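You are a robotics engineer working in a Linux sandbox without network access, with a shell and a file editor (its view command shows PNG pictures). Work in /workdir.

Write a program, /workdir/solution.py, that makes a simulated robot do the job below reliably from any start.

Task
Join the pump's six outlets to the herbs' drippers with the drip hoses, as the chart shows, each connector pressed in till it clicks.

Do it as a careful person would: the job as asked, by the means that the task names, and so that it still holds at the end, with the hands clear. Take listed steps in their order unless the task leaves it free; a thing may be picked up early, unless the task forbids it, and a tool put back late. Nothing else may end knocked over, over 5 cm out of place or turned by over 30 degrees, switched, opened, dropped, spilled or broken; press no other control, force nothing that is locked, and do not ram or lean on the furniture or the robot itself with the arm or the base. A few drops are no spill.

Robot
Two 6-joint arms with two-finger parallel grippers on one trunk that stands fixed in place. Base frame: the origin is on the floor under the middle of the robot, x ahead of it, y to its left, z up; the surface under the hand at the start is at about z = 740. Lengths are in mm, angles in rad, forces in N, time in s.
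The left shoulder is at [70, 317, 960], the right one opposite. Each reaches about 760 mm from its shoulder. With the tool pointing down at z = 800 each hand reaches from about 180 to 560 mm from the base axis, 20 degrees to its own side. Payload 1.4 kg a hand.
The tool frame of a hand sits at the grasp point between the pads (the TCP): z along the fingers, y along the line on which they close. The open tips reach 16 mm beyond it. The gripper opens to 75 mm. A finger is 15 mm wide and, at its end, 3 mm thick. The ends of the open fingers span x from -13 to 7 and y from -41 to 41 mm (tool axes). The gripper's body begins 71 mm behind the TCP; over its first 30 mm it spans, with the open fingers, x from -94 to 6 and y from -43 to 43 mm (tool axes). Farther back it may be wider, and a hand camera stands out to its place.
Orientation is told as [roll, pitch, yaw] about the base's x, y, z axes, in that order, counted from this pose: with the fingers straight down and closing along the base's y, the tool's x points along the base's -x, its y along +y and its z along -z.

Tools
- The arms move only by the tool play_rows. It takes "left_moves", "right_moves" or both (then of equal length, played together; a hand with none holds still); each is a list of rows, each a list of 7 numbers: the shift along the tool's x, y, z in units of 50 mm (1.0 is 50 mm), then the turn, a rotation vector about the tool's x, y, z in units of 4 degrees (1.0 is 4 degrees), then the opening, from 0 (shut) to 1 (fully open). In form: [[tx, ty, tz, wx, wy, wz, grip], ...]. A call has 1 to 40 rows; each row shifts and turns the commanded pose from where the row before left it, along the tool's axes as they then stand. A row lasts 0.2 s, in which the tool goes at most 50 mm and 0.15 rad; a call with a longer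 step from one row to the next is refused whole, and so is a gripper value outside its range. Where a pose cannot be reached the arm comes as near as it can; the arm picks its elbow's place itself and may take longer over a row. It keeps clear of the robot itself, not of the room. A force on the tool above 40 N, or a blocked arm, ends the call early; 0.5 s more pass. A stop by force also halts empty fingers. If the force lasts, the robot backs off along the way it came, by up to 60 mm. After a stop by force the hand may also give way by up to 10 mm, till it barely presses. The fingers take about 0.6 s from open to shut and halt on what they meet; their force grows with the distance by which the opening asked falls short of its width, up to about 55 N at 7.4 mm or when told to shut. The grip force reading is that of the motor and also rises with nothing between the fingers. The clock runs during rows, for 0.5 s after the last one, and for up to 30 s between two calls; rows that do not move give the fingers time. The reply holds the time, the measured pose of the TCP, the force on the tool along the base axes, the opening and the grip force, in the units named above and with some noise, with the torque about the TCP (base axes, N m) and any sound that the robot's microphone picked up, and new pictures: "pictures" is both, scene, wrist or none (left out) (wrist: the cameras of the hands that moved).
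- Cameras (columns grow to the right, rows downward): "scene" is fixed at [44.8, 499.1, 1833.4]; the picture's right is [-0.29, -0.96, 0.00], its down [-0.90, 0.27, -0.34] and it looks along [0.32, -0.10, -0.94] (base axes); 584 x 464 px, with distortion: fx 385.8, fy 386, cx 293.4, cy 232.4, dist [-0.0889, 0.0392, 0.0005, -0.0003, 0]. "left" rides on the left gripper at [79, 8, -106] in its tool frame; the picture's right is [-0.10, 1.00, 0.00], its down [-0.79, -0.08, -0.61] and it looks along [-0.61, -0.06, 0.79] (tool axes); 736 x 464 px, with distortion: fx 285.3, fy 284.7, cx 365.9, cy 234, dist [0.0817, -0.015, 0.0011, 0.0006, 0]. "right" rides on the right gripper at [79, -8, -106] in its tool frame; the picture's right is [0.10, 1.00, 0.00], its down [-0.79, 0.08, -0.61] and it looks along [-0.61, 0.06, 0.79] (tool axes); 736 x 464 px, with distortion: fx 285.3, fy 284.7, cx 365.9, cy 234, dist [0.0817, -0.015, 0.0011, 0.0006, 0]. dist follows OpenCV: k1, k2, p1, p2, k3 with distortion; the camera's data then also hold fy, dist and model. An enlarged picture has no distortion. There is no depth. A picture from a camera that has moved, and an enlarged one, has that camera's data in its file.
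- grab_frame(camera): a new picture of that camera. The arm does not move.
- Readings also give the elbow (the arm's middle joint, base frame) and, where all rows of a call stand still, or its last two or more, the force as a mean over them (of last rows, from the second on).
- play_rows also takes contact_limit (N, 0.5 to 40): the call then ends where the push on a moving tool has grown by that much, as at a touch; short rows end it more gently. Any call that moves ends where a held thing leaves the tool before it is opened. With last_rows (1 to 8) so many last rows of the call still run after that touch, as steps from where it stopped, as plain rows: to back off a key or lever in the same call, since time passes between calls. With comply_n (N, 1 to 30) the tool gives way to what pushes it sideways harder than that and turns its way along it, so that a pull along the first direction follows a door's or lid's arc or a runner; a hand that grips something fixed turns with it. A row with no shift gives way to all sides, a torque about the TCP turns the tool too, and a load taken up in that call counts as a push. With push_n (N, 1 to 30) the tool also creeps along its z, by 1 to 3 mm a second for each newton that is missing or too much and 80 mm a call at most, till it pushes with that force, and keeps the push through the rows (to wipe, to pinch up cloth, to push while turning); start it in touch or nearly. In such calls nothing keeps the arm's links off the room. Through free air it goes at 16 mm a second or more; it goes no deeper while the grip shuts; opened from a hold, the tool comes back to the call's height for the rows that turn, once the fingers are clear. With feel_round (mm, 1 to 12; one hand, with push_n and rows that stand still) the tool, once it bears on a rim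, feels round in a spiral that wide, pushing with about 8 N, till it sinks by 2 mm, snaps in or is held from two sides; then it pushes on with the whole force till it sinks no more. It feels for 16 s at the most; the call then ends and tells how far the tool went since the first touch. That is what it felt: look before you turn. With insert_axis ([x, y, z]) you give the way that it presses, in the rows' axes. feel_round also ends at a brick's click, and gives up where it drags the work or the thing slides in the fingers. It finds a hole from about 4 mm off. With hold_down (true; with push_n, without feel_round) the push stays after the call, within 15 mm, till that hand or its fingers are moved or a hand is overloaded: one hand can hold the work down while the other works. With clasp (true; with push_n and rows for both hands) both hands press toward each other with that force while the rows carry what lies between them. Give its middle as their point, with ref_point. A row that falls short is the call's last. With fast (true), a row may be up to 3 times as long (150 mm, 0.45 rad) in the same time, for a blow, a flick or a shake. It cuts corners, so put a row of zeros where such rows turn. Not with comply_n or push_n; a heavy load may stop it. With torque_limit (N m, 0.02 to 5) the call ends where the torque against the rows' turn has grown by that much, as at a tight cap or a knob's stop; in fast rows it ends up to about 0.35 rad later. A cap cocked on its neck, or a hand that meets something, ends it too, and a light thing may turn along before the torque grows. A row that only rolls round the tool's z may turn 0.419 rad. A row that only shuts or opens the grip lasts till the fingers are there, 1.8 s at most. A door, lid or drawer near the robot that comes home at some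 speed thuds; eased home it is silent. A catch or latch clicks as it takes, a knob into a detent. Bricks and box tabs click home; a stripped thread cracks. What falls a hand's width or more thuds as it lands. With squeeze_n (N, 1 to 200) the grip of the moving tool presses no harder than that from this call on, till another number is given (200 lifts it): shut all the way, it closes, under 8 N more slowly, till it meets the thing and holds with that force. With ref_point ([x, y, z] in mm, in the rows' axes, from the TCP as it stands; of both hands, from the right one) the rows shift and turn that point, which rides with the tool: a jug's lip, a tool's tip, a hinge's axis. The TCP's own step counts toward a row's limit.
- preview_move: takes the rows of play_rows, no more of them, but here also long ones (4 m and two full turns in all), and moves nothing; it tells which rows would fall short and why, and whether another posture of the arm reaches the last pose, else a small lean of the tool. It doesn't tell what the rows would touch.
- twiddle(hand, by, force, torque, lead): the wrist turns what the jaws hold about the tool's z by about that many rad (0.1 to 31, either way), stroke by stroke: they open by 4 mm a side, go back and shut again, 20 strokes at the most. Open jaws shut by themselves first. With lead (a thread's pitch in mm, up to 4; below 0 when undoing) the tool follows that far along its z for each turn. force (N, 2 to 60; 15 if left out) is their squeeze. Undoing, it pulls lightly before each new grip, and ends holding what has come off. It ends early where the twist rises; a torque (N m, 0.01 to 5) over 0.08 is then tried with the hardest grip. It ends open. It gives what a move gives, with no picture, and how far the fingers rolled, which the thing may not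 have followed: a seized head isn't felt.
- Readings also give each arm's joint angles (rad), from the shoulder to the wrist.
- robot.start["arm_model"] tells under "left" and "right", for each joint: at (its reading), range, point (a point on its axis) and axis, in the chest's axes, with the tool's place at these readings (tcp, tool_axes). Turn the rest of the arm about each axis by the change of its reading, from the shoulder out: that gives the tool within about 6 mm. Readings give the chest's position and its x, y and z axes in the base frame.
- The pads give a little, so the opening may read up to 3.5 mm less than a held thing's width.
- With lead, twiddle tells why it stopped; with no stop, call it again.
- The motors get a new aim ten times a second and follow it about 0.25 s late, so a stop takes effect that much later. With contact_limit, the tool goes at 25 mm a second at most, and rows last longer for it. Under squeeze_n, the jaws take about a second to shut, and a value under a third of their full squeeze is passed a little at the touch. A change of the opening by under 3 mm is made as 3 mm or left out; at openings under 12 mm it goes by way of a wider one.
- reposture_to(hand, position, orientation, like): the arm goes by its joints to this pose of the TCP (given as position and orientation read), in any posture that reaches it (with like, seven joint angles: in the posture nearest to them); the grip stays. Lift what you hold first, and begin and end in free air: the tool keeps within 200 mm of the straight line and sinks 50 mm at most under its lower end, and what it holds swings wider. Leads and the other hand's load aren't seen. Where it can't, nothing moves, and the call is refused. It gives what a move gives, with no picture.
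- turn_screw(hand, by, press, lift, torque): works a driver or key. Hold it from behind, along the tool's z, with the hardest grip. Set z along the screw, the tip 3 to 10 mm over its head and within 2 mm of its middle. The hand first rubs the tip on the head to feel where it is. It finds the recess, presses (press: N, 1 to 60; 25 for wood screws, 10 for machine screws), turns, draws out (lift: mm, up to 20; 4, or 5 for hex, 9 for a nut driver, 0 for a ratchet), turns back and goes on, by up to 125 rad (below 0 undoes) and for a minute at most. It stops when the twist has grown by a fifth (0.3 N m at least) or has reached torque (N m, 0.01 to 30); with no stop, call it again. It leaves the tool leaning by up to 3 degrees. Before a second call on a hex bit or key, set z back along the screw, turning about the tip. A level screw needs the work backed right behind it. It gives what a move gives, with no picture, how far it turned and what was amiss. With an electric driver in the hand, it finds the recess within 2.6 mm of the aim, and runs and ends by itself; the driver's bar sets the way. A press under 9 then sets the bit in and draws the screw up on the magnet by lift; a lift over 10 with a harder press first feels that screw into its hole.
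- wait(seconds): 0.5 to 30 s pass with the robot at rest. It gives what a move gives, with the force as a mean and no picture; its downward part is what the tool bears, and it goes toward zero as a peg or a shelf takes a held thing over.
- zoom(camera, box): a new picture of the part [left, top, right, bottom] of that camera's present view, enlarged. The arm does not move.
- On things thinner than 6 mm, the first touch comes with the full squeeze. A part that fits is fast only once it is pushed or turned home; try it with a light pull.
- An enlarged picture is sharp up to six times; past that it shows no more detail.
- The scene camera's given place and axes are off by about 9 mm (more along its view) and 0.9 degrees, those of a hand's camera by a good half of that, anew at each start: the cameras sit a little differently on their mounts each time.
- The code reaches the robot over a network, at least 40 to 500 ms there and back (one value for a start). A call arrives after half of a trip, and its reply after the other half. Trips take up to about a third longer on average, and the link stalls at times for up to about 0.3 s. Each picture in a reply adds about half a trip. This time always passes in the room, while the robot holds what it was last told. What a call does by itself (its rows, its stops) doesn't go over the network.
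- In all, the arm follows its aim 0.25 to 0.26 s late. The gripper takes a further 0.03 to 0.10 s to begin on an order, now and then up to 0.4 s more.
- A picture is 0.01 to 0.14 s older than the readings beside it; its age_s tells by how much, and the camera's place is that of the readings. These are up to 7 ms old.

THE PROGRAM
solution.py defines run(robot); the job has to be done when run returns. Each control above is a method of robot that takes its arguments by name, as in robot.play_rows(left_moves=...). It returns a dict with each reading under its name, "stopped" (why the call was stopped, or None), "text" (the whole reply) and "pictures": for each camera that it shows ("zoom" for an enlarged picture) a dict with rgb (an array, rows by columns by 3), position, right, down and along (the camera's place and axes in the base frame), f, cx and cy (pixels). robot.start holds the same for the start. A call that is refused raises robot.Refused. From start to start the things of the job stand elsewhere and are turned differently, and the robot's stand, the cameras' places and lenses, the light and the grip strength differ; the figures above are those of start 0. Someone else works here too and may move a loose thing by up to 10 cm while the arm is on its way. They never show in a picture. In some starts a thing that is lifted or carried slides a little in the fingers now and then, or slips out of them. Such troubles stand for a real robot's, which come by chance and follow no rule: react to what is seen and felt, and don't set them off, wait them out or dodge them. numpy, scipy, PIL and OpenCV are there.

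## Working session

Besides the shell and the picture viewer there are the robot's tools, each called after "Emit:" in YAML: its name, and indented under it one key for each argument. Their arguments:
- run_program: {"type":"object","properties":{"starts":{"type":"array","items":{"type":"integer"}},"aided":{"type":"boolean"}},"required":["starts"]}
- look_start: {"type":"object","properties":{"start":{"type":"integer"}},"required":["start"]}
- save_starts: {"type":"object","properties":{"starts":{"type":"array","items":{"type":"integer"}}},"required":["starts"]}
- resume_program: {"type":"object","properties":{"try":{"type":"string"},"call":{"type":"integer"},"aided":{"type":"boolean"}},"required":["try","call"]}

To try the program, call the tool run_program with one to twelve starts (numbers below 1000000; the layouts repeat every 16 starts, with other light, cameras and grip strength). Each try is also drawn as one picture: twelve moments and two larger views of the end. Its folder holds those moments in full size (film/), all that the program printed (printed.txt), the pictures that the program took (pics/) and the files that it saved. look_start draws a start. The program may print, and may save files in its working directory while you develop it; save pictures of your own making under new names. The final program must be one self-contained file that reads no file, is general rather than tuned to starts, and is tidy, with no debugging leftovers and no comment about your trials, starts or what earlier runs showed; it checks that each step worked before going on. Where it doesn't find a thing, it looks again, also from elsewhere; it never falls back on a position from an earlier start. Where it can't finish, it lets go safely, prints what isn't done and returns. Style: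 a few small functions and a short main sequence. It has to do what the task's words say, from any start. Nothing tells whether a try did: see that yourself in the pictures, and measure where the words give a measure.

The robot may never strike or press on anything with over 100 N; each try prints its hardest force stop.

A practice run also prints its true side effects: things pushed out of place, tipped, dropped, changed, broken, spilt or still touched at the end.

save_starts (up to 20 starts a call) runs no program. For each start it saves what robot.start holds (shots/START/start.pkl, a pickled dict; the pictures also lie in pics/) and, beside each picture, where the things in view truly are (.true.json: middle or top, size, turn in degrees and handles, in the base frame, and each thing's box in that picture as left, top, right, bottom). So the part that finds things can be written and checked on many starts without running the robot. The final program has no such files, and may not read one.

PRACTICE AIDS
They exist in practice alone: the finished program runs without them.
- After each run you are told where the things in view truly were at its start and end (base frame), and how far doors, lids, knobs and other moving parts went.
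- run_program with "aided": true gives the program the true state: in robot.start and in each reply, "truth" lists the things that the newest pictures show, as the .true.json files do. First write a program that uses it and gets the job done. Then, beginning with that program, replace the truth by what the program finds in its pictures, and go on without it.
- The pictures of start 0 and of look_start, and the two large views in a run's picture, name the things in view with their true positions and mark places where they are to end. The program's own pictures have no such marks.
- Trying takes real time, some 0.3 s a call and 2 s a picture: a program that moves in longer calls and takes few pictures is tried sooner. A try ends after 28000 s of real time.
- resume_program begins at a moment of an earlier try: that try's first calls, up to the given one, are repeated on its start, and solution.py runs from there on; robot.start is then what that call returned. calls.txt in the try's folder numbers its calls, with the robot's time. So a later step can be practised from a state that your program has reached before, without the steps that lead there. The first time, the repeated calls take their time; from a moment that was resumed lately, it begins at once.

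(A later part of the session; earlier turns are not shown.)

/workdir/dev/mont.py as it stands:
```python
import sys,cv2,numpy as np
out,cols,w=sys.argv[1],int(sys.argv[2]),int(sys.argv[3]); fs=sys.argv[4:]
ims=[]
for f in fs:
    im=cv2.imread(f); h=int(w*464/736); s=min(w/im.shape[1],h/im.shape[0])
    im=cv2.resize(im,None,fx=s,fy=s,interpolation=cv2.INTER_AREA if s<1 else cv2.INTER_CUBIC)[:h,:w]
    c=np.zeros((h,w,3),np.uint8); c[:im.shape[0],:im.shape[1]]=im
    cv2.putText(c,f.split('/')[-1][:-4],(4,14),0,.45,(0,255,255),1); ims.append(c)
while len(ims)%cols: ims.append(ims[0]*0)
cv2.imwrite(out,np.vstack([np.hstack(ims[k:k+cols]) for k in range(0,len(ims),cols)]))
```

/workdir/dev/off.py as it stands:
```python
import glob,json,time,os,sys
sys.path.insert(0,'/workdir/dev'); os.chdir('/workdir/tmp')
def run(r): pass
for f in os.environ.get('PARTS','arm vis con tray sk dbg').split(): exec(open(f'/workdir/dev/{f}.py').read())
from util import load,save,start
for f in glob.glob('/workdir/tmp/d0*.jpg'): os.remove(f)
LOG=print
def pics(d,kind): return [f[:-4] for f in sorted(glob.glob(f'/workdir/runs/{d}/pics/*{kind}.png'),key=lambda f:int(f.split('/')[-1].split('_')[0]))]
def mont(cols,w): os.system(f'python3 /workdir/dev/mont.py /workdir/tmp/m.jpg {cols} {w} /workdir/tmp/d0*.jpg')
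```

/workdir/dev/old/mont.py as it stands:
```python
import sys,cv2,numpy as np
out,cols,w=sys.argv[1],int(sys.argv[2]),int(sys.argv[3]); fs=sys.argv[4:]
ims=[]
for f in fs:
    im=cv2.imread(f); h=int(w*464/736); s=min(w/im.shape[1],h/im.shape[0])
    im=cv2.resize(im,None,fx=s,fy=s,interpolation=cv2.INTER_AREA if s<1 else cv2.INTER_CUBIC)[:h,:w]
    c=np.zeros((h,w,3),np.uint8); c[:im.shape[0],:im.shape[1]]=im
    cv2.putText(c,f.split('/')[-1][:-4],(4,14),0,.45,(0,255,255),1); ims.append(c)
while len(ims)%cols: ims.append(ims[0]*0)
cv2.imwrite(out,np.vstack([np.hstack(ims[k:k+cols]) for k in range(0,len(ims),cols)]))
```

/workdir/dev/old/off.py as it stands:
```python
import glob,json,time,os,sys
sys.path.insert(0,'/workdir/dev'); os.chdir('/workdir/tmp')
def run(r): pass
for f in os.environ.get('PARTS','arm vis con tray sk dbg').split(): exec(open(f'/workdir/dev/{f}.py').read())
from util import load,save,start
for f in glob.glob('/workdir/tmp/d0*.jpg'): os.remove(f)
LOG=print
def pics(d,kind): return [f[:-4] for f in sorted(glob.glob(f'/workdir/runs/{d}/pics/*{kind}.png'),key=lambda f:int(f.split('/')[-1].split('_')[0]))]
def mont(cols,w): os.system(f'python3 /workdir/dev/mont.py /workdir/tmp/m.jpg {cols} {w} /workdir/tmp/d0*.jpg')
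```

```bash
cd /workdir && cat dev/job.py dev/dbg.py
```

```text
class Planter:
    """The tray with the pump and the pots, and the chart behind it."""

    def __init__(s, left):
        left.g = 75
        for x, y in ((230, 330), (290, 260), (230, 400), (215, 270), (300, 370)):
            if s.locate(left, np.array([x, y, 1010]), -15) and s.locate(left, s.spot(30, (y - 330) / 3, 190), -10) and s.read(left):
                s.mouths, s.plugged, s.clicked, s.bench = {}, {}, set(), s.spot(30, -400, 0)
                s.bench[0] = np.clip(s.bench[0], 330, 370)
                return
        raise Trouble('the pump is not to be seen')

    def locate(s, left, p, tilt):
        left.line(p, ori(0, tilt))
        view = left.look()
        s.p, s.R, agreed = fit_planter(view, *find_pump(view)[1:])
        LOG('pump', s.p, np.degrees(rlog(s.R)), agreed)
        s.origin, s.flat = np.r_[s.p[:2], TABLE], rv(np.radians(heading(s.R[:, 0])) * UP)
        s.colours = dripper_colours(view, s.p, s.R)
        return len(agreed) >= 8

    def read(s, left):
        left.line(s.spot(40, 0, 240), ori(0, -32))
        s.pairs = read_chart(left.look(), s.p, s.R, s.colours)
        return s.pairs

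    def spot(s, back, left, height):
        return s.origin + s.flat @ [back, left, height]

    def local(s, P):
        return (P - s.origin) @ s.flat

    def beside(s, P):
        return abs(s.local(P)[1]) > 205

    def right_of(s, P):
        return s.local(P)[1] < -230

    def near_bench(s):
        return [s.bench + [x, y, 0] for y in range(-50, 60, 20) for x in (30, 0, -30)]

    def room(s, p, R):
        """How far a hand in this pose stays from the pots and the chart."""
        parts = np.array([CAMERA, (-94, 43, -71), (-94, -43, -71), (6, 43, -71), (6, -43, -71), (-44, 45, -166), (-44, -45, -166)])
        back, left, height = s.local(p + parts @ R.T).T
        top = np.interp(back, [-110, -20, 60, 230, 340, 450], [0, 90, 110, 110, 255, 0])
        return np.maximum(np.abs(left) - 205, height - top).min()

    def survey(s, left, socket, wish):
        """Note where the socket's mouth seems to be for a hand that is about to plug it."""
        mouth = s.p + s.R @ SOCKETS[socket]
        yaw = max(wish + np.arange(-50, 51, 5), key=lambda yaw: min(left.camera_room(mouth + 100 * UP, ori(yaw, -SLANT)), 20) - abs(yaw - wish) / 100)
        R = ori(yaw, -SLANT)
        over = [(np.r_[left.p[:2], TABLE + 240], left.R), (np.r_[mouth[:2], TABLE + 240], R)]
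        left.route(*over[:2 * (socket < 7)], (mouth + 38 * UP, R))
        s.p, s.R, agreed = fit_planter(left.look(), s.p, s.R)
        LOG('survey', socket, yaw, s.p + s.R @ SOCKETS[socket] - mouth, np.degrees(rlog(s.R)), agreed)
        s.mouths[socket] = s.p + s.R @ SOCKETS[socket], s.R, yaw


def scan(hand, spot, yaw):
    """Enlarged picture of the table round the spot."""
    hand.g, R = 0, ori(yaw, -15)
    hand.line(max((spot + height * (UP - 0.36 * toward(yaw)) for height in (280, 240, 200)), key=lambda p: min(hand.margin(p, R), 0.03)), R)
    return hand.zoom(spot, 170)


def ease(hand, planter, p, R):
    """Above 0 where the hand can come down into this pose; 0.3 where it does so with room to spare."""
    return min(hand.margin(p, R), hand.margin(p + 70 * UP, R), hand.camera_room(p, R) / 100 - 0.05, planter.room(p, R) / 100 - 0.05, 0.3)


def hoist(hand, planter, goal):
    """Lift a hanging hose off the table, or clear of the planter, on the way to the goal."""
    if planter.right_of(hand.p):
        return hand.rise(330)
    hand.rise(240)
    hand.route(*((hand.base + 350 * toward(a) + 380 * UP, ori(a, -85)) for a in np.linspace(heading(hand.p - hand.base), heading(goal - hand.base), 5)))


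def lay_down(hand, planter, spots):
    """Lay the hose that hangs from the hand on the first of these spots that is within reach."""
    axis = hand.held[1]
    yaws = (-75,) if axis[0] < 0 else (60,) if hand.name == 'left' else (30,)
    p, R = max(((spot + 14 * UP, ori(yaw, tilt)) for spot, yaw, tilt in product(spots, yaws, (-45, -30, -10, 10, 30))),
               key=lambda o: min(ease(hand, planter, *o), 0.15) - abs(o[1][2] @ axis) / 50)
    p = p - UP * min(R[2] @ part for part in (CORNER, hand.held[0] + 11 * axis, hand.held[0] - 32 * axis))
    hoist(hand, planter, p)
    hand.route((above(p + 80 * toward(heading(R @ axis)), 330), R), (p + 100 * UP, R), (p, R), step=25)
    hand.grip(40)
    hand.route((p + 100 * UP, R), (above(p, 300), R))


def withdraw(hand):
    hand.grip(max(hand.g, 26))
    hand.line(hand.p + 40 * UP - 50 * hand.R[:, 2], step=20)


def park(hand):
    azimuth = 45 if hand.name == 'left' else -10
    hand.route((above(hand.p, max(hand.p[2] - TABLE, 280)), hand.R), (above(hand.base + 270 * toward(azimuth), 320), ori(azimuth, -35)))


def lift_any(hand, planter, view, connectors):
    """Pick up the connector that is easiest to take by its middle."""
    def merit(option):
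        face, axis, tilt, sense = option
        return (ease(hand, planter, *waist_pose(*option)) - litter(view, face - 12 * axis, 18, (face, axis)) - abs(tilt + 10) / 1000
                - np.linalg.norm(face - hand.base) / 2000 + (0.05 if hand.name == 'left' else -0.05) * sense + chance(0.03))
    pick_waist(hand, *max(((*c, tilt, sense) for c in connectors for tilt in (-45, -30, -10, 10, 25) for sense in (1, -1)), key=merit))


def curls_left(face, axis, connectors):
    """Whether the nearest other connector lies to the left of this one's hose."""
    others = sorted((c[0] - face for c in connectors), key=np.linalg.norm)[1:]
    return bool(others) and np.cross(others[0], axis)[2] > 0


def fetch(right, left, planter, shuffle):
    """Get one end of a loose hose into the right hand, or move a hose so that this can be done next."""
    park(left)
    for hand, spot, yaw in ((right, planter.bench + [20, 0, 0], 10), (right, planter.bench + [160, 0, 0], 10), (left, planter.spot(110, 430, 0), 50)):
        if hand is left:
            park(right)
        view = scan(hand, spot, yaw)
        connectors = [c for c in find_lying(view) if planter.beside(c[0])]
        for c in connectors: LOG('lying', c, litter(view, c[0] + 16 * c[1], 13, c)); DRAW(view, *c)
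        if connectors:
            break
    else:
        raise Trouble('no loose hose is to be seen')
    if hand is left:
        lift_any(left, planter, view, connectors)
        return lay_down(left, planter, planter.near_bench())
    in_the_way = [c for c in connectors if c[0][0] < planter.bench[0] + 70]
    if len(in_the_way) > 2:
        spots = sorted((planter.bench + [x, y, 0] for x in (150, 190) for y in range(-120, 81, 20)), key=lambda P: litter(view, P, 45))
        lift_any(right, planter, view, in_the_way)
        return lay_down(right, planter, spots)
    def merit(option):
        face, axis, tilt = option
        return ease(right, planter, *pin_pose(*option)) - 10 * litter(view, face + 16 * axis, 13, (face, axis)) - (tilt + 32) / 100 + chance(0.05)
    best = max(((*c, tilt) for c in in_the_way or connectors for tilt in (-32, -24)), key=merit)
    LOG('best', best, merit(best))
    if merit(best) > 0.1 and not shuffle:
        right.curl = curls_left(*best[:2], connectors)
        return pick_pin(right, *best)
    lift_any(right, planter, view, in_the_way or connectors)
    lay_down(right, planter, planter.near_bench())


def meeting(right, left, end):
    """Pose in which the right hand holds out a connector whose hose leads to the given place."""
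    face, axis = right.held
    def pose(yaw, slope, distance):
        R = ori(yaw, slope - np.degrees(np.arctan2(axis[0], axis[2])))
        return np.r_[end[:2], TABLE + 190] - distance * toward(yaw) - R @ face, R
    def merit(option):
        p, R = pose(*option)
        q, S = rear_pose(p + R @ face, R @ axis, R[:, 1])
        return min(right.margin(p, R), right.camera_room(p, R) / 100, left.margin(q, S), left.margin(q - 70 * S @ [-0.3, 0, 1], S) + 0.05, 0.18) - abs(option[2] - 170) / 1000 - abs(option[1] - 40) / 500
    best = max(product(range(50, 111, 5), (30, 40, 50), range(110, 211, 20)), key=merit)
    LOG('meeting', best, merit(best))
    return pose(*best)


def pass_first_end(right, left, planter):
    p, R = meeting(right, left, planter.bench + [70, 150, 0])
    right.rise(140)
    hoist(right, planter, p)
    right.route((p + [0, -130, 120], ori(50, -50)), (p + [0, -80, 50], ori(55, -65)), (p, R))
    hand_over(right, left)


def landing(right, left, planter, view):
    """Poses in which the left hand lets the hose's free end down on a clear part of the table and drags it flat."""
    def drags(spot, yaw):
        return [(above(spot + drag * toward(yaw), height), ori(yaw, 35)) for drag, height in ((45, 120), (120, 105), (145, 115), (170, 125))]
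    def merit(option):
        spot, yaw = option
        end = spot + [20, 20, 7]
        room = min(min(left.margin(*pose), planter.room(*pose) / 100 - 0.2) for pose in drags(spot, yaw))
        return (3 * min(room, ease(right, planter, *pin_pose(end, -toward(yaw), -32)) - 0.2, planter.local(end)[0] / 100 + 0.4, 0.1)
                - litter(view, end, 60) - abs(yaw - 45) / 800 + chance(0.02))
    spot, yaw = max(((planter.bench + [x, y, 0], yaw) for x in range(-75, 50, 15) for y in range(-90, 100, 20) for yaw in (35, 45, 55, 65)), key=merit)
    LOG('landing', (spot, yaw), merit((spot, yaw)), right.curl)
    if right.curl:
        return [(above(spot, 300), ori(0, -30)), (above(spot, 195), ori(yaw, 35))] + drags(spot, yaw)
    return [(above(spot + [0, 50, 0], height), ori(-50, -SLANT)) for height in (280, 160)] + drags(spot, yaw)


def take_second_end(right, left, planter):
    """The left hand lets the other end down on the table, and the right hand picks it up."""
    right.g, middle = 0, planter.bench + [0, -45, 0]
    right.line(above(middle - 175 * toward(68), 230), ori(68, -35))
    before = right.zoom(middle, 130)
    poses = landing(right, left, planter, before)
    hoist(left, planter, poses[0][0])
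    left.route(*poses[:3], step=15)
    for pose in poses[3:]:
        left.line(*pose, step=15)
        view = right.zoom(middle, 130)
        connectors = find_lying(view)
        for c in connectors: LOG('seen', c, change(before, view, *c), litter(view, c[0] + 16 * c[1], 13, c)); DRAW(view, *c)
        new = [c for c in connectors if change(before, view, *c) > 0.5]
        if len(new) != 1:
            continue
        face, axis = new[0]
        alone = sum(np.linalg.norm(c[0] - face) < 40 for c in connectors) == 1 and (face - left.p)[:2] @ axis[:2] > 65
        if alone and litter(view, face + 16 * axis, 13, new[0]) < 0.03 and ease(right, planter, *pin_pose(face, axis, -32)) > 0:
            pick_pin(right, face, axis, -32)
            left.line(above(face + [10, 100, 0], 240), ori(-60, -SLANT))
            return together({left: (left.p + [0, 70, 0], left.R), right: (above(right.p, 190), right.R)})
    right.curl = not right.curl
    raise Trouble('the second end does not lie free')


def plug_in(left, planter, socket):
    push = find_hole(left, *planter.mouths[socket])
    planter.plugged[socket] = left.to_base(*left.held)[0] - 3 * UP, -push.up, left.R[:, 1]
    try:
        if seat(left, push):
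            planter.clicked.add(socket)
        else: LOG('NOCLICK', socket)
    finally:
        left.grip(22)
    left.line(left.p + 50 * UP, step=15); left.zoom(planter.mouths[socket][0] + 15 * UP, 60)
    left.rise(270)


def plug_first_end(right, left, planter, socket):
    mouth, _, yaw = planter.mouths[socket]
    together({left: (above(mouth, 220), ori(yaw, -SLANT)), right: meeting(right, left, mouth)}); SCN(left.robot)
    plug_in(left, planter, socket)


def plug_second_end(right, left, planter, socket):
    mouth, _, yaw = planter.mouths[socket]
    park(right)
    left.route((left.p + 50 * UP, ori(heading(-left.R[:, 0]), -10)), (above(mouth, 240), ori(yaw, -SLANT))); SCN(left.robot)
    plug_in(left, planter, socket)


def unplug(left, planter, socket):
    face, axis, side = planter.plugged[socket]
    p, R = rear_pose(face, axis, side)
    left.line(above(p - 100 * R[:, 2], 270), R)
    take_rear(left, face, axis, side)
    del planter.plugged[socket]
    left.line(left.p + 30 * UP, step=5)


def recover(right, left, planter, tethered, afresh):
    """Move the empty hands clear; to start the hose afresh, let go of it too."""
    for hand in (right, left):
        if not hand.held or afresh and (tethered or hand is right and left.held):
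            withdraw(hand)
            park(hand)
    for hand in (right, left):
        if hand.held and (afresh or hand.part == 'waist'):
            lay_down(hand, planter, planter.near_bench())


def advance(right, left, planter, outlet, dripper, failures):
    """Take the next step toward joining the outlet and the dripper."""
    if dripper not in planter.plugged:
        if left.held and right.held:
            plug_first_end(right, left, planter, dripper)
        elif left.held:
            take_second_end(right, left, planter)
        elif right.held:
            pass_first_end(right, left, planter)
        else:
            fetch(right, left, planter, shuffle=failures % 2)
    elif left.held:
        plug_second_end(right, left, planter, outlet)
    elif right.held:
        hand_over(right, left)
    else:
        unplug(left, planter, dripper)


def join(right, left, planter, outlet, dripper):
    failures = 0
    for _ in range(STEPS):
        try:
            if failures:
                recover(right, left, planter, dripper in planter.plugged, afresh=failures % 3 == 0)
            advance(right, left, planter, outlet, dripper, failures)
            failures = 0
        except Trouble as trouble:
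            LOG('TROUBLE', trouble, WHERE()); SCN(left.robot)
            failures += 1
        if outlet in planter.plugged:
            park(left); SCN(left.robot); LOG('JOINED', outlet, dripper)
            return
    raise Trouble('too many steps')


def run(robot):
    left, right = Arm(robot, 'left'), Arm(robot, 'right')
    calibrate(right, [(np.array([300 - 12 * k, -80 - 25 * k, 930]), ori(10 + 15 * k, 0)) for k in range(5)])
    calibrate(left, [(np.array([300 - 12 * k, 560 + 15 * k, 930]), ori(35 + 15 * k, 0)) for k in range(5)])
    planter = Planter(left)
    for outlet, dripper in planter.pairs:
        planter.survey(left, outlet, np.clip(heading(planter.flat @ (SOCKETS[dripper] - SOCKETS[outlet])), -50, 50))
    for outlet, dripper in planter.pairs:
        planter.survey(left, dripper, -20)
    STATE(left, right, planter)
    for pair in planter.pairs:
        join(right, left, planter, *pair)
STEPS = 15


# ---- development hooks
import time as _time
np.set_printoptions(precision=2, suppress=True, linewidth=200)
SCENE = []
_N = [0, None, None]
_LOG = open('log.txt', 'w')
def LOG(*a): print(f'[{_N[0]}]', *a, file=_LOG, flush=True)
def DRAW(v, face, axis, o=None):
    if _N[1] is not v: _N[1], _N[2] = v, np.uint8(v.rgb).copy()
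    im = _N[2]; u = unit(np.cross(axis, face - v.pos)); w = np.cross(axis, u); A = np.linspace(0, 2 * np.pi, 30)
    for part in SHAPE:
        for a, r in part[[0, -1]]: cv2.polylines(im, [np.int32(v.project(face + a * axis + r * (np.outer(np.cos(A), u) + np.outer(np.sin(A), w))) * 16)], True, (0, 255, 0), 1, cv2.LINE_AA, 4)
        for sg in (1, -1): cv2.polylines(im, [np.int32(v.project([face + a * axis + sg * r * u for a, r in part]) * 16)], False, (0, 255, 0), 1, cv2.LINE_AA, 4)
    if o is not None:
        for p, d in zip(v.project(v.pos + o[0]), o[1]): cv2.circle(im, tuple(map(int, p.round())), 1, (0, 128, 255) if d else (255, 255, 255), -1)
    cv2.imwrite(f'd{_N[0]:04d}.jpg', im[:, :, ::-1])
def RING(v, P, up, r=3.3, col=(0, 255, 255)):
    if _N[1] is not v: _N[1], _N[2] = v, np.uint8(v.rgb).copy()
    u = unit(np.cross(up, P - v.pos)); w = np.cross(up, u); A = np.linspace(0, 2 * np.pi, 30)
    cv2.polylines(_N[2], [np.int32(v.project(P + r * (np.outer(np.cos(A), u) + np.outer(np.sin(A), w))) * 16)], True, col, 1, cv2.LINE_AA, 4)
    cv2.imwrite(f'd{_N[0]:04d}.jpg', _N[2][:, :, ::-1])
def szoom(robot, P, half=60):
    if not SCENE: SCENE.append(robot.start['pictures'].get('scene') or robot.grab_frame(camera='scene')['pictures']['scene'])
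    c = View(SCENE[0]); u, v = c.project(P); h = half * c.f[0] / np.linalg.norm(P - c.pos)
    try: return robot.zoom(camera='scene', box=[int(max(0, u - h * 1.25)), int(max(0, v - h)), int(min(584, u + h * 1.25)), int(min(464, v + h))])
    except robot.Refused as e: print('szoom', e)
def SCN(robot): szoom(robot, np.array([370, 180, 850]), 260)
def WHERE():
    import traceback, sys
    return '>'.join(f.name for f in traceback.extract_tb(sys.exc_info()[2])[1:])
def STATE(left, right, planter):
    import pickle
    pickle.dump(dict(left=(left.offset, left.tint), right=(right.offset, right.tint), planter=planter.__dict__), open('state.pkl', 'wb'))
class Spy:
    def __init__(s, robot): s._r = robot; s.start = robot.start; s.Refused = robot.Refused; s.arms = {}
    def __getattr__(s, name):
        def call(**kw):
            r = getattr(s._r, name)(**kw); _N[0] += 1
            if name == 'play_rows':
                for n in ('left', 'right'):
                    if n + '_moves' in kw and n in s.arms:
                        a = s.arms[n]; a.read(r)
                        extra = [l for l in r['text'].split('\n') if not l.startswith(('left_', 'right_', 'chest', 'time', 'left joints', 'right joints', 'head pan', 'stops so far')) and l != r['stopped']]
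                        LOG(n[0].upper(), 't', r['time'], len(kw[n + '_moves']), 'cmd', a.p.round(1), 'err', (a.pm - a.p).round(1), np.degrees(rlog(a.Rm @ a.R.T)).round(1), 'F', a.force, 'w', a.width, (r['stopped'] or '')[:150], extra or '')
            elif r.get('truth'):
                tt = [(t['centre'], t.get('tilt', 0)) for t in r['truth'] if t['centre'][2] > 755 and 'connector' in t['name']]
                if tt: LOG('   truth', tt)
            return r
        return call
_init = Arm.__init__
def _init2(s, robot, name): _init(s, robot, name); robot.arms[name] = s
Arm.__init__ = _init2
_run = run
def run(robot):
    np.random.seed(1)
    try: _run(Spy(robot))
    except Exception:
        import traceback; LOG(traceback.format_exc()); print(traceback.format_exc().split("\n")[-2][-100:])
```

```bash
cd /workdir && cat dev/tray.py dev/ed.py dev/t24.py dev/t15.py dev/res.py; ls runs | tail -30; df -h . | tail -1; nproc
```

```text
# Mouths of the six outlets and the six drippers, each from left to right, in the planter's frame (back, left, up).
SOCKETS = np.array([(0, 100 - 40 * k, 0) for k in range(6)] + [(73.5, 165 - 66 * k, 21.5) for k in range(6)])


def find_pump(view):
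    """Rough pose of the planter from the row of six dark outlets, and how clear the row is."""
    xs, ys = np.arange(140, 520), np.arange(40, 620)
    grey = blur(np.log(view.sample(plane((0, 0, TABLE + 56), *np.eye(3)[:2], xs, ys)).max(2) + 10), 1.5)
    r = np.hypot(*np.mgrid[-15:16, -15:16])
    spot = cv2.erode(grey, np.uint8(np.abs(r - 14) < 0.6)) - cv2.dilate(grey, np.uint8(r < 5))
    spot = cv2.dilate(np.clip(spot, 0, 0.4) + 0.05 * spot, np.ones((3, 3)))
    best = 0, None, None
    for yaw in np.radians(np.arange(-30, 31, 1.5)):
        for size in np.arange(0.88, 1.13, 0.03):
            steps = np.int32(np.round(size * SOCKETS[:6] @ rv(yaw * UP).T))
            score = sum(np.roll(spot, -step[:2], (0, 1)) for step in steps) / 6
            i, j = np.unravel_index(score.argmax(), score.shape)
            if score[i, j] > best[0]:
                best = score[i, j], view.pos + ([xs[i], ys[j], TABLE + 56] - view.pos) / size, rv(yaw * UP)
    return best


def top_patch(view, P, R, n, step, hidden=None):
    """The plane through P as seen from above, n steps to each side, and which of it shows."""
    span = np.arange(-n, n + 1) * step
    grid = plane(P, R[:, 0], R[:, 1], span, span)
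    hidden = np.zeros(view.rgb.shape[:2]) if hidden is None else hidden
    return np.log(view.sample(grid) + 12), 1 - view.sample(grid, np.float32(hidden), 1)


def correlate(patch, seen, model, disc):
    """Correlation of the model with the patch at each place, over what shows of both."""
    def total(a, b): return cv2.matchTemplate(np.float32(seen * a), np.float32(disc * b), cv2.TM_CCORR).astype(float)
    count, joint, own, other = total(1, 1) + 1e-3, 0, 0, 0
    for a, b in zip(cv2.split(patch - patch.mean()), cv2.split(model - model.mean())):
        sa, sb = total(a, 1), total(1, b)
        joint, own, other = joint + total(a, b) - sa * sb / count, own + total(a * a, 1) - sa * sa / count, other + total(1, b * b) - sb * sb / count
    return joint / np.sqrt(np.maximum((own + 1e-3 * count) * other, 1e-3)) * np.minimum(1, 1.6 * count / disc.sum())


def summit(score):
    """Place of the map's peak, counted from its middle, and its height."""
    i, j = np.add(np.unravel_index(score[1:-1, 1:-1].argmax(), np.subtract(score.shape, 2)), 1)
    def peak(a): return np.clip((a[0] - a[2]) / min(2 * (a[0] + a[2] - 2 * a[1]), -1e-9), -1, 1) - len(score) // 2
    return np.array([i + peak(score[i - 1:i + 2, j]), j + peak(score[i, j - 1:j + 2]), 0]), score[i, j]


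def socket_scores(view, P, R, reach, hidden=None):
    """Map of how well a socket's mouth matches at the places round P, and the map's step."""
    pixel = 1 / view.scale(P)
    step = max(0.12, pixel / 3, reach / 100)
    n = int(6.5 / step)
    patch, seen = top_patch(view, P, R, n + int(reach / step) + 1, step, hidden)
    r = np.hypot(*np.mgrid[-n:n + 1, -n:n + 1]) * step
    models = [blur(np.where(r < 2.9, 0, np.where(r < 3.65, 1, surround)), 0.9 * pixel / step) for surround in (0.15, 0.85)]
    return np.max([correlate(patch.mean(2), seen, model, r < 6.5) for model in models], 0), step


def find_socket(view, P, R, reach, hidden=None):
    """Middle of the socket's mouth near P, and how well it matches."""
    score, step = socket_scores(view, P, R, reach, hidden)
    place, score = summit(score)
    return P + step * R @ place, score


def best_shift(view, places, R):
    """The shift of the whole planter at which most of its mouths show."""
    shifts = np.mgrid[-15:16, -15:16, -15:16].reshape(3, -1).T
    votes = 0
    for P in places:
        score, step = socket_scores(view, P, R, 30)
        score = np.pad(cv2.dilate(np.clip(score - 0.4, 0, 1) ** 2, np.ones((int(2 / step) | 1,) * 2)), 1)
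        sight = R.T @ (P - view.pos)
        seeming = (sight + shifts) * sight[2] / (sight[2] + shifts[:, 2:]) - sight
        i, j, _ = np.clip(np.int32(seeming / step + len(score) / 2), 0, len(score) - 1).T
        votes = votes + score[i, j]
    return R @ shifts[votes.argmax()]


def fit_planter(view, p, R):
    """Refine the planter's pose on the mouths in view; also gives the sockets that agree."""
    def places(x): return p + x[:3] + SOCKETS @ (rv(x[3:] / 200) @ R).T
    x = np.r_[best_shift(view, places(np.zeros(6)), R), 0, 0, 0]
    for reach in (4, 2):
        marks = [find_socket(view, P, rv(x[3:] / 200) @ R, reach) for P in places(x)]
        seen = np.nonzero([score > 0.55 for _, score in marks])[0]
        rays = np.array([unit(P - view.pos) for P, _ in marks])
        def miss(x): return np.cross(places(x) - view.pos, rays)[seen]
        for scale in (1, 0.3):
            x = least_squares(lambda x: np.r_[miss(x).ravel(), x[:3] / 100, x[3:] / 30], x, loss='cauchy', f_scale=scale).x
    view.dbg = marks, seen, np.linalg.norm(miss(x), axis=1)
    return p + x[:3], rv(x[3:] / 200) @ R, seen[np.linalg.norm(miss(x), axis=1) < 1]


def legend_dots(view, p, R):
    """Colours of the dots beside the numbers 1 to 6 in the chart's legend, and how clearly they show."""
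    slope = R @ [np.sin(0.61), 0, np.cos(0.61)]
    chart = view.sample(plane(p + R @ [168, 0, -56], slope, R[:, 1], np.arange(110, -30, -1), np.arange(220, -200, -1)))
    ring = np.float32(np.abs(np.hypot(*np.mgrid[-15:16, -15:16]) - 14) < 1)
    paper = cv2.filter2D(chart.min(2), -1, ring / ring.sum())
    chart = blur(chart, 3)
    dot = np.sqrt(np.abs(blur(np.ptp(chart, axis=2), 3) * paper)) / 255
    best = 0, None
    for turn, size in product(np.radians(np.arange(-9, 10, 1.5)), np.arange(0.88, 1.13, 0.03)):
        steps = np.int32(np.round(size * np.array([(i, j, 0) for i in (-15.5, 15.5) for j in (-128, 0, 128)]) @ rv(turn * UP)))[:, :2]
        score = np.sort([np.roll(dot, -step, (0, 1)) for step in steps], 0)[1:4].mean(0)[40:-40, 160:-160]
        if score.max() > best[0]:
            best = score.max(), chart[tuple((steps + np.unravel_index(score.argmax(), score.shape) + [40, 160]).T)]
            view.dbg = chart, steps + np.unravel_index(score.argmax(), score.shape) + [40, 160]
    return best


def dripper_colours(view, p, R):
    rim = 6.3 * np.array([toward(a) for a in range(0, 360, 15)])
    return np.median(view.sample(p + (SOCKETS[6:, None] + rim) @ R.T), 1)


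def read_chart(view, p, R, drippers):
    """Pairs (outlet, dripper) from the left pot to the right one; None where the chart is not clear."""
    def hue(rgb): return (rgb - rgb.mean(1, keepdims=True)) / (rgb.max(1, keepdims=True) + 10)
    score, dots = legend_dots(view, p, R)
    unlike = np.linalg.norm(hue(drippers)[:, None] - hue(dots), axis=2)
    pots, outlets = linear_sum_assignment(unlike)
    LOG('chart', score, unlike[pots, outlets], outlets)
    return list(zip(outlets, pots + 6)) if score > 0.2 and unlike[pots, outlets].max() < 0.2 else None


def chart_corner(view, P, R, reach):
    """Where near P the chart's right front corner stands on the table; None if it does not show."""
    span = np.arange(-reach - 20, reach + 21)
    rgb = view.sample(plane(P, R[:, 0], R[:, 1], span, span)) + 1
    tinge, lit = (rgb[..., 0] - rgb[..., 2]) / np.sqrt(rgb[..., 0]), rgb[..., 0] > 0.14 * np.percentile(rgb[..., 0], 75)
    grey = np.float32(lit * np.clip(4 - 5 * tinge / max(np.median(tinge[:reach, :reach]), 1), 0, 1))
    corner = np.full((41, 41), -1 / 800, np.float32)
    corner[:10], corner[10:20, 20:], corner[20:, 20:] = 0, -1 / 300, 1 / 441
    place, score = summit(cv2.matchTemplate(grey, corner, cv2.TM_CCORR))
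    LOG('corner', P, place, score); RING(view, P + R @ place, UP)
    return P + R @ place if score > 0.6 else None
import re
def sub(f,a,b,n=1):
    f=f'/workdir/dev/{f}.py'; s=open(f).read(); assert a in s,(f,a); open(f,'w').write(s.replace(a,b) if n==0 else s.replace(a,b,n))
def fn(f,name,new):
    f=f'/workdir/dev/{f}.py'; s=open(f).read()
    i=re.search(r'^(def|class) '+name+r'[(:]',s,re.M).start(); j=re.search(r'\n\n\n|\Z',s[i:]).start()+i
    open(f,'w').write(s[:i]+new.strip('\n')+s[j:]+('' if j<len(s) else '\n') if new else s[:i]+s[j+3:])
exec(open('/workdir/dev/t15.py').read())
import time
LOG=lambda *a: print('   ',*a)
RING=lambda *a: 0
os.chdir('/workdir/tmp'); fs=[]
for i,(s,n) in enumerate([(0,813),(10,693),(10,717),(10,761),(10,867),(10,871),(10,882),(10,1054),(2,41),(3,41),(12,41),(1,41)]):
    L,R,pl=setup(s,'031'); cp=callpics(f'031_start{s}'); v=handview(R,cp[n]); t=time.time()
    cs=find_lying(v,pl.beside); _N[0]=i; cv2.imwrite(f'd{i:04d}.jpg',v.rgb[:,:,::-1])
    print(s,n,len(cs),round(time.time()-t,1),[(round(float(f[2]),2),round(float(hose_behind(v,*f[:2])),1)) for f in v.fits])
    for c in cs: DRAW(v,*c)
    if n==41:
        k=chart_corner(v,pl.spot(180,-210,0),pl.flat,90); print([bool(runs_under(v,*c,k,pl.flat)) for c in cs])
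    else:
        im=cv2.imread(f'd{i:04d}.jpg'); u,w=np.int32(v.project(np.mean([c[0] for c in cs or v.fits],0))); cv2.imwrite(f'd{i:04d}.jpg',im[max(0,w-70):w+70,max(0,u-110):u+110])
    fs.append(f'/workdir/tmp/d{i:04d}.jpg')
os.system('python3 /workdir/dev/mont.py /workdir/tmp/m.jpg 4 450 '+' '.join(fs))
__name__='x'
exec(open('/workdir/dev/t14.py').read())
import re
def callpics(d):
    calls=[int(l.split()[0]) for l in open(f'/workdir/runs/{d}/calls.txt') if l.split()[-1] in('zoom',)]
    return dict(zip(calls,pics(d,'zoom')))
def handview(h,f):
    v=View(load(f)); h.Rm=v.R@h.lens.R.T; h.pm=v.pos-h.Rm@h.lens.pos
    return View(load(f),h.Rm@h.offset,h.tint)
def nums(s): return [float(x) for x in re.findall(r'-?\d+\.\d*(?:e-?\d+)?',s)]
if len(sys.argv)>1:
  for s in (3,6,10):
    L,R,pl=setup(s); d=f'027_start{s}'; cp=callpics(d); lines=open(f'/workdir/runs/{d}/log.txt',errors='ignore').read().split('\n'); out=[]
    for i,l in enumerate(lines):
        m=re.match(r'\[(\d+)\] (held|poke rest)',l)
        if not m: continue
        n=int(m[1])
        if m[2]=='held':
            x=nums(l)
            if len(x)<7: continue
            held=np.array(x[:3]),unit(x[3:6]); kind='miss' if 'missed' in lines[i+1] else 'hov'
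        else:
            if nums(l)[2]>-5 or n+1 not in cp: continue
            n+=1; kind='IN'
        v=handview(L,cp[n]); f,a=L.to_base(*held); w=unit(np.cross(a,np.cross(v.pos-f,a)))
        o=v.sample(plane(f+2.2*w,a,np.cross(a,w),np.arange(5,13,1.),np.linspace(-1,1,5)),v.orange).mean(1)
        print(s,n,kind,o.round(1))
import sys,pickle,base64
# res.py RUN body.py : build solution.py that resumes with the state of RUN
st=base64.b64encode(open(f'/workdir/runs/{sys.argv[1]}/state.pkl','rb').read()).decode()
open('/workdir/tmp/res_head.py','w').write(f'''

def revive(robot, lheld=None, rheld=None):
    import pickle, base64
    d = pickle.loads(base64.b64decode("{st}"))
    left, right = Arm(robot, 'left'), Arm(robot, 'right')
    planter = Planter.__new__(Planter); planter.__dict__ = d['planter']; planter.clicked = set()
    for h in (left, right): h.offset, h.tint = d[h.name]
    if lheld: left.held, left.part, left.g = (np.array(lheld[:3]), unit(lheld[3:])), 'rear', 0
    if rheld: right.held, right.part, right.g = (np.array(rheld[:3]), unit(rheld[3:])), 'pin', 0
    return right, left, planter
''')
import os; os.system(f'cd /workdir; ./mk.sh dev/job.py tmp/res_head.py {sys.argv[2]}')
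026_start3
026_start6
026_start9
027_start10
027_start3
027_start6
027_start9
028_start1
028_start10
028_start12
028_start3
028_start6
028_start9
029_start10
030_start12
031_start0
031_start1
031_start10
031_start12
031_start2
031_start3
031_start4
031_start5
032_start3
033_start3
034_start3
035_start3
036_start3
037_start3
038_start2
/dev/vda        252G  3.6G   78G   5% /
2
```

```bash
cd /workdir && cat dev/t14.py; cat dev/cp.py; cat runs/031_start4/calls.txt | head -30; python3 dev/cp.py 031 4 450 4:2 4:4 4:6 4:8 4:10 4:12 4:14 0:2 0:4 0:6 0:8 10:6
```

```text
import os; os.environ['PARTS']='arm vis con tray sk job dbg'
exec(open('/workdir/dev/off.py').read())
import pickle
def setup(s,run='027'):
    st=pickle.load(open(f'/workdir/shots/{s%16}/start.pkl','rb'))
    class Rb: start=st
    hs=[]
    for n in('left','right'):
        a=Arm.__new__(Arm); _init(a,Rb,n); hs.append(a)
    d=pickle.load(open(f'/workdir/runs/{run}_start{s}/state.pkl','rb'))
    pl=Planter.__new__(Planter); pl.__dict__=d['planter']
    for h in hs: h.offset,h.tint=d[h.name]
    return hs[0],hs[1],pl
if __name__=='__main__':
    L,R,pl=setup(9)
    print(L.L,L.w,L.r0,L.base,L.lo,L.hi,L.crank)
    for p in ([407.6,129.5,856.5],[418.6,151.9,864]):
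        p=np.array(p);Ro=ori(64,35); W=p+Ro@L.w
        print(pl.room(p,Ro),(W-pl.origin)@pl.flat,np.degrees(L.ik(p,Ro)))
import sys,glob,os
# cp.py run cols width call... : montage of the pictures taken at (or next after) these calls; dN = drawn
d,cols,w=sys.argv[1:4]; fs=[]
def table(d):
    R=f'/workdir/runs/{d}'
    calls=[int(l.split()[0]) for l in open(R+'/calls.txt') if l.split()[-1] in('zoom','grab_frame')]
    P=sorted([f for f in glob.glob(R+'/pics/*.png') if not f.split('/')[-1].startswith('000')],key=lambda f:int(f.split('/')[-1].split('_')[0]))
    return dict(zip(calls[-len(P):],P))
os.system('rm -f /workdir/tmp/c_*')
for a in sys.argv[4:]:
    if ':' in a: s,a=a.split(':'); d=d.split('start')[0]+'start'+s
    if a[0]=='d': src=f'/workdir/runs/{d}/d{int(a[1:]):04d}.jpg'; n=a
    else: T=table(d); n=min(k for k in T if k>=int(a)); src=T[n]
    f=f'/workdir/tmp/c_{d.split("start")[1]}_{n}{src[-4:]}'; os.system(f'cp {src} {f}'); fs.append(f)
os.system(f'python3 /workdir/dev/mont.py /workdir/tmp/m.jpg {cols} {w} '+' '.join(fs))
1 1.4 s play_rows
2 1.4 s zoom
3 2.7 s play_rows
4 2.7 s zoom
5 4.6 s play_rows
6 4.6 s zoom
7 5.9 s play_rows
8 6.0 s zoom
9 7.2 s play_rows
10 7.2 s zoom
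11 8.5 s play_rows
12 8.5 s zoom
13 9.8 s play_rows
14 9.8 s zoomTraceback (most recent call last):
  File "/workdir/dev/cp.py", line 13, in <module>
    else: T=table(d); n=min(k for k in T if k>=int(a)); src=T[n]
            ~~~~~^^^
  File "/workdir/dev/cp.py", line 6, in table
    calls=[int(l.split()[0]) for l in open(R+'/calls.txt') if l.split()[-1] in('zoom','grab_frame')]
                                      ~~~~^^^^^^^^^^^^^^^^
FileNotFoundError: [Errno 2] No such file or directory: '/workdir/runs/031start4/calls.txt'
```

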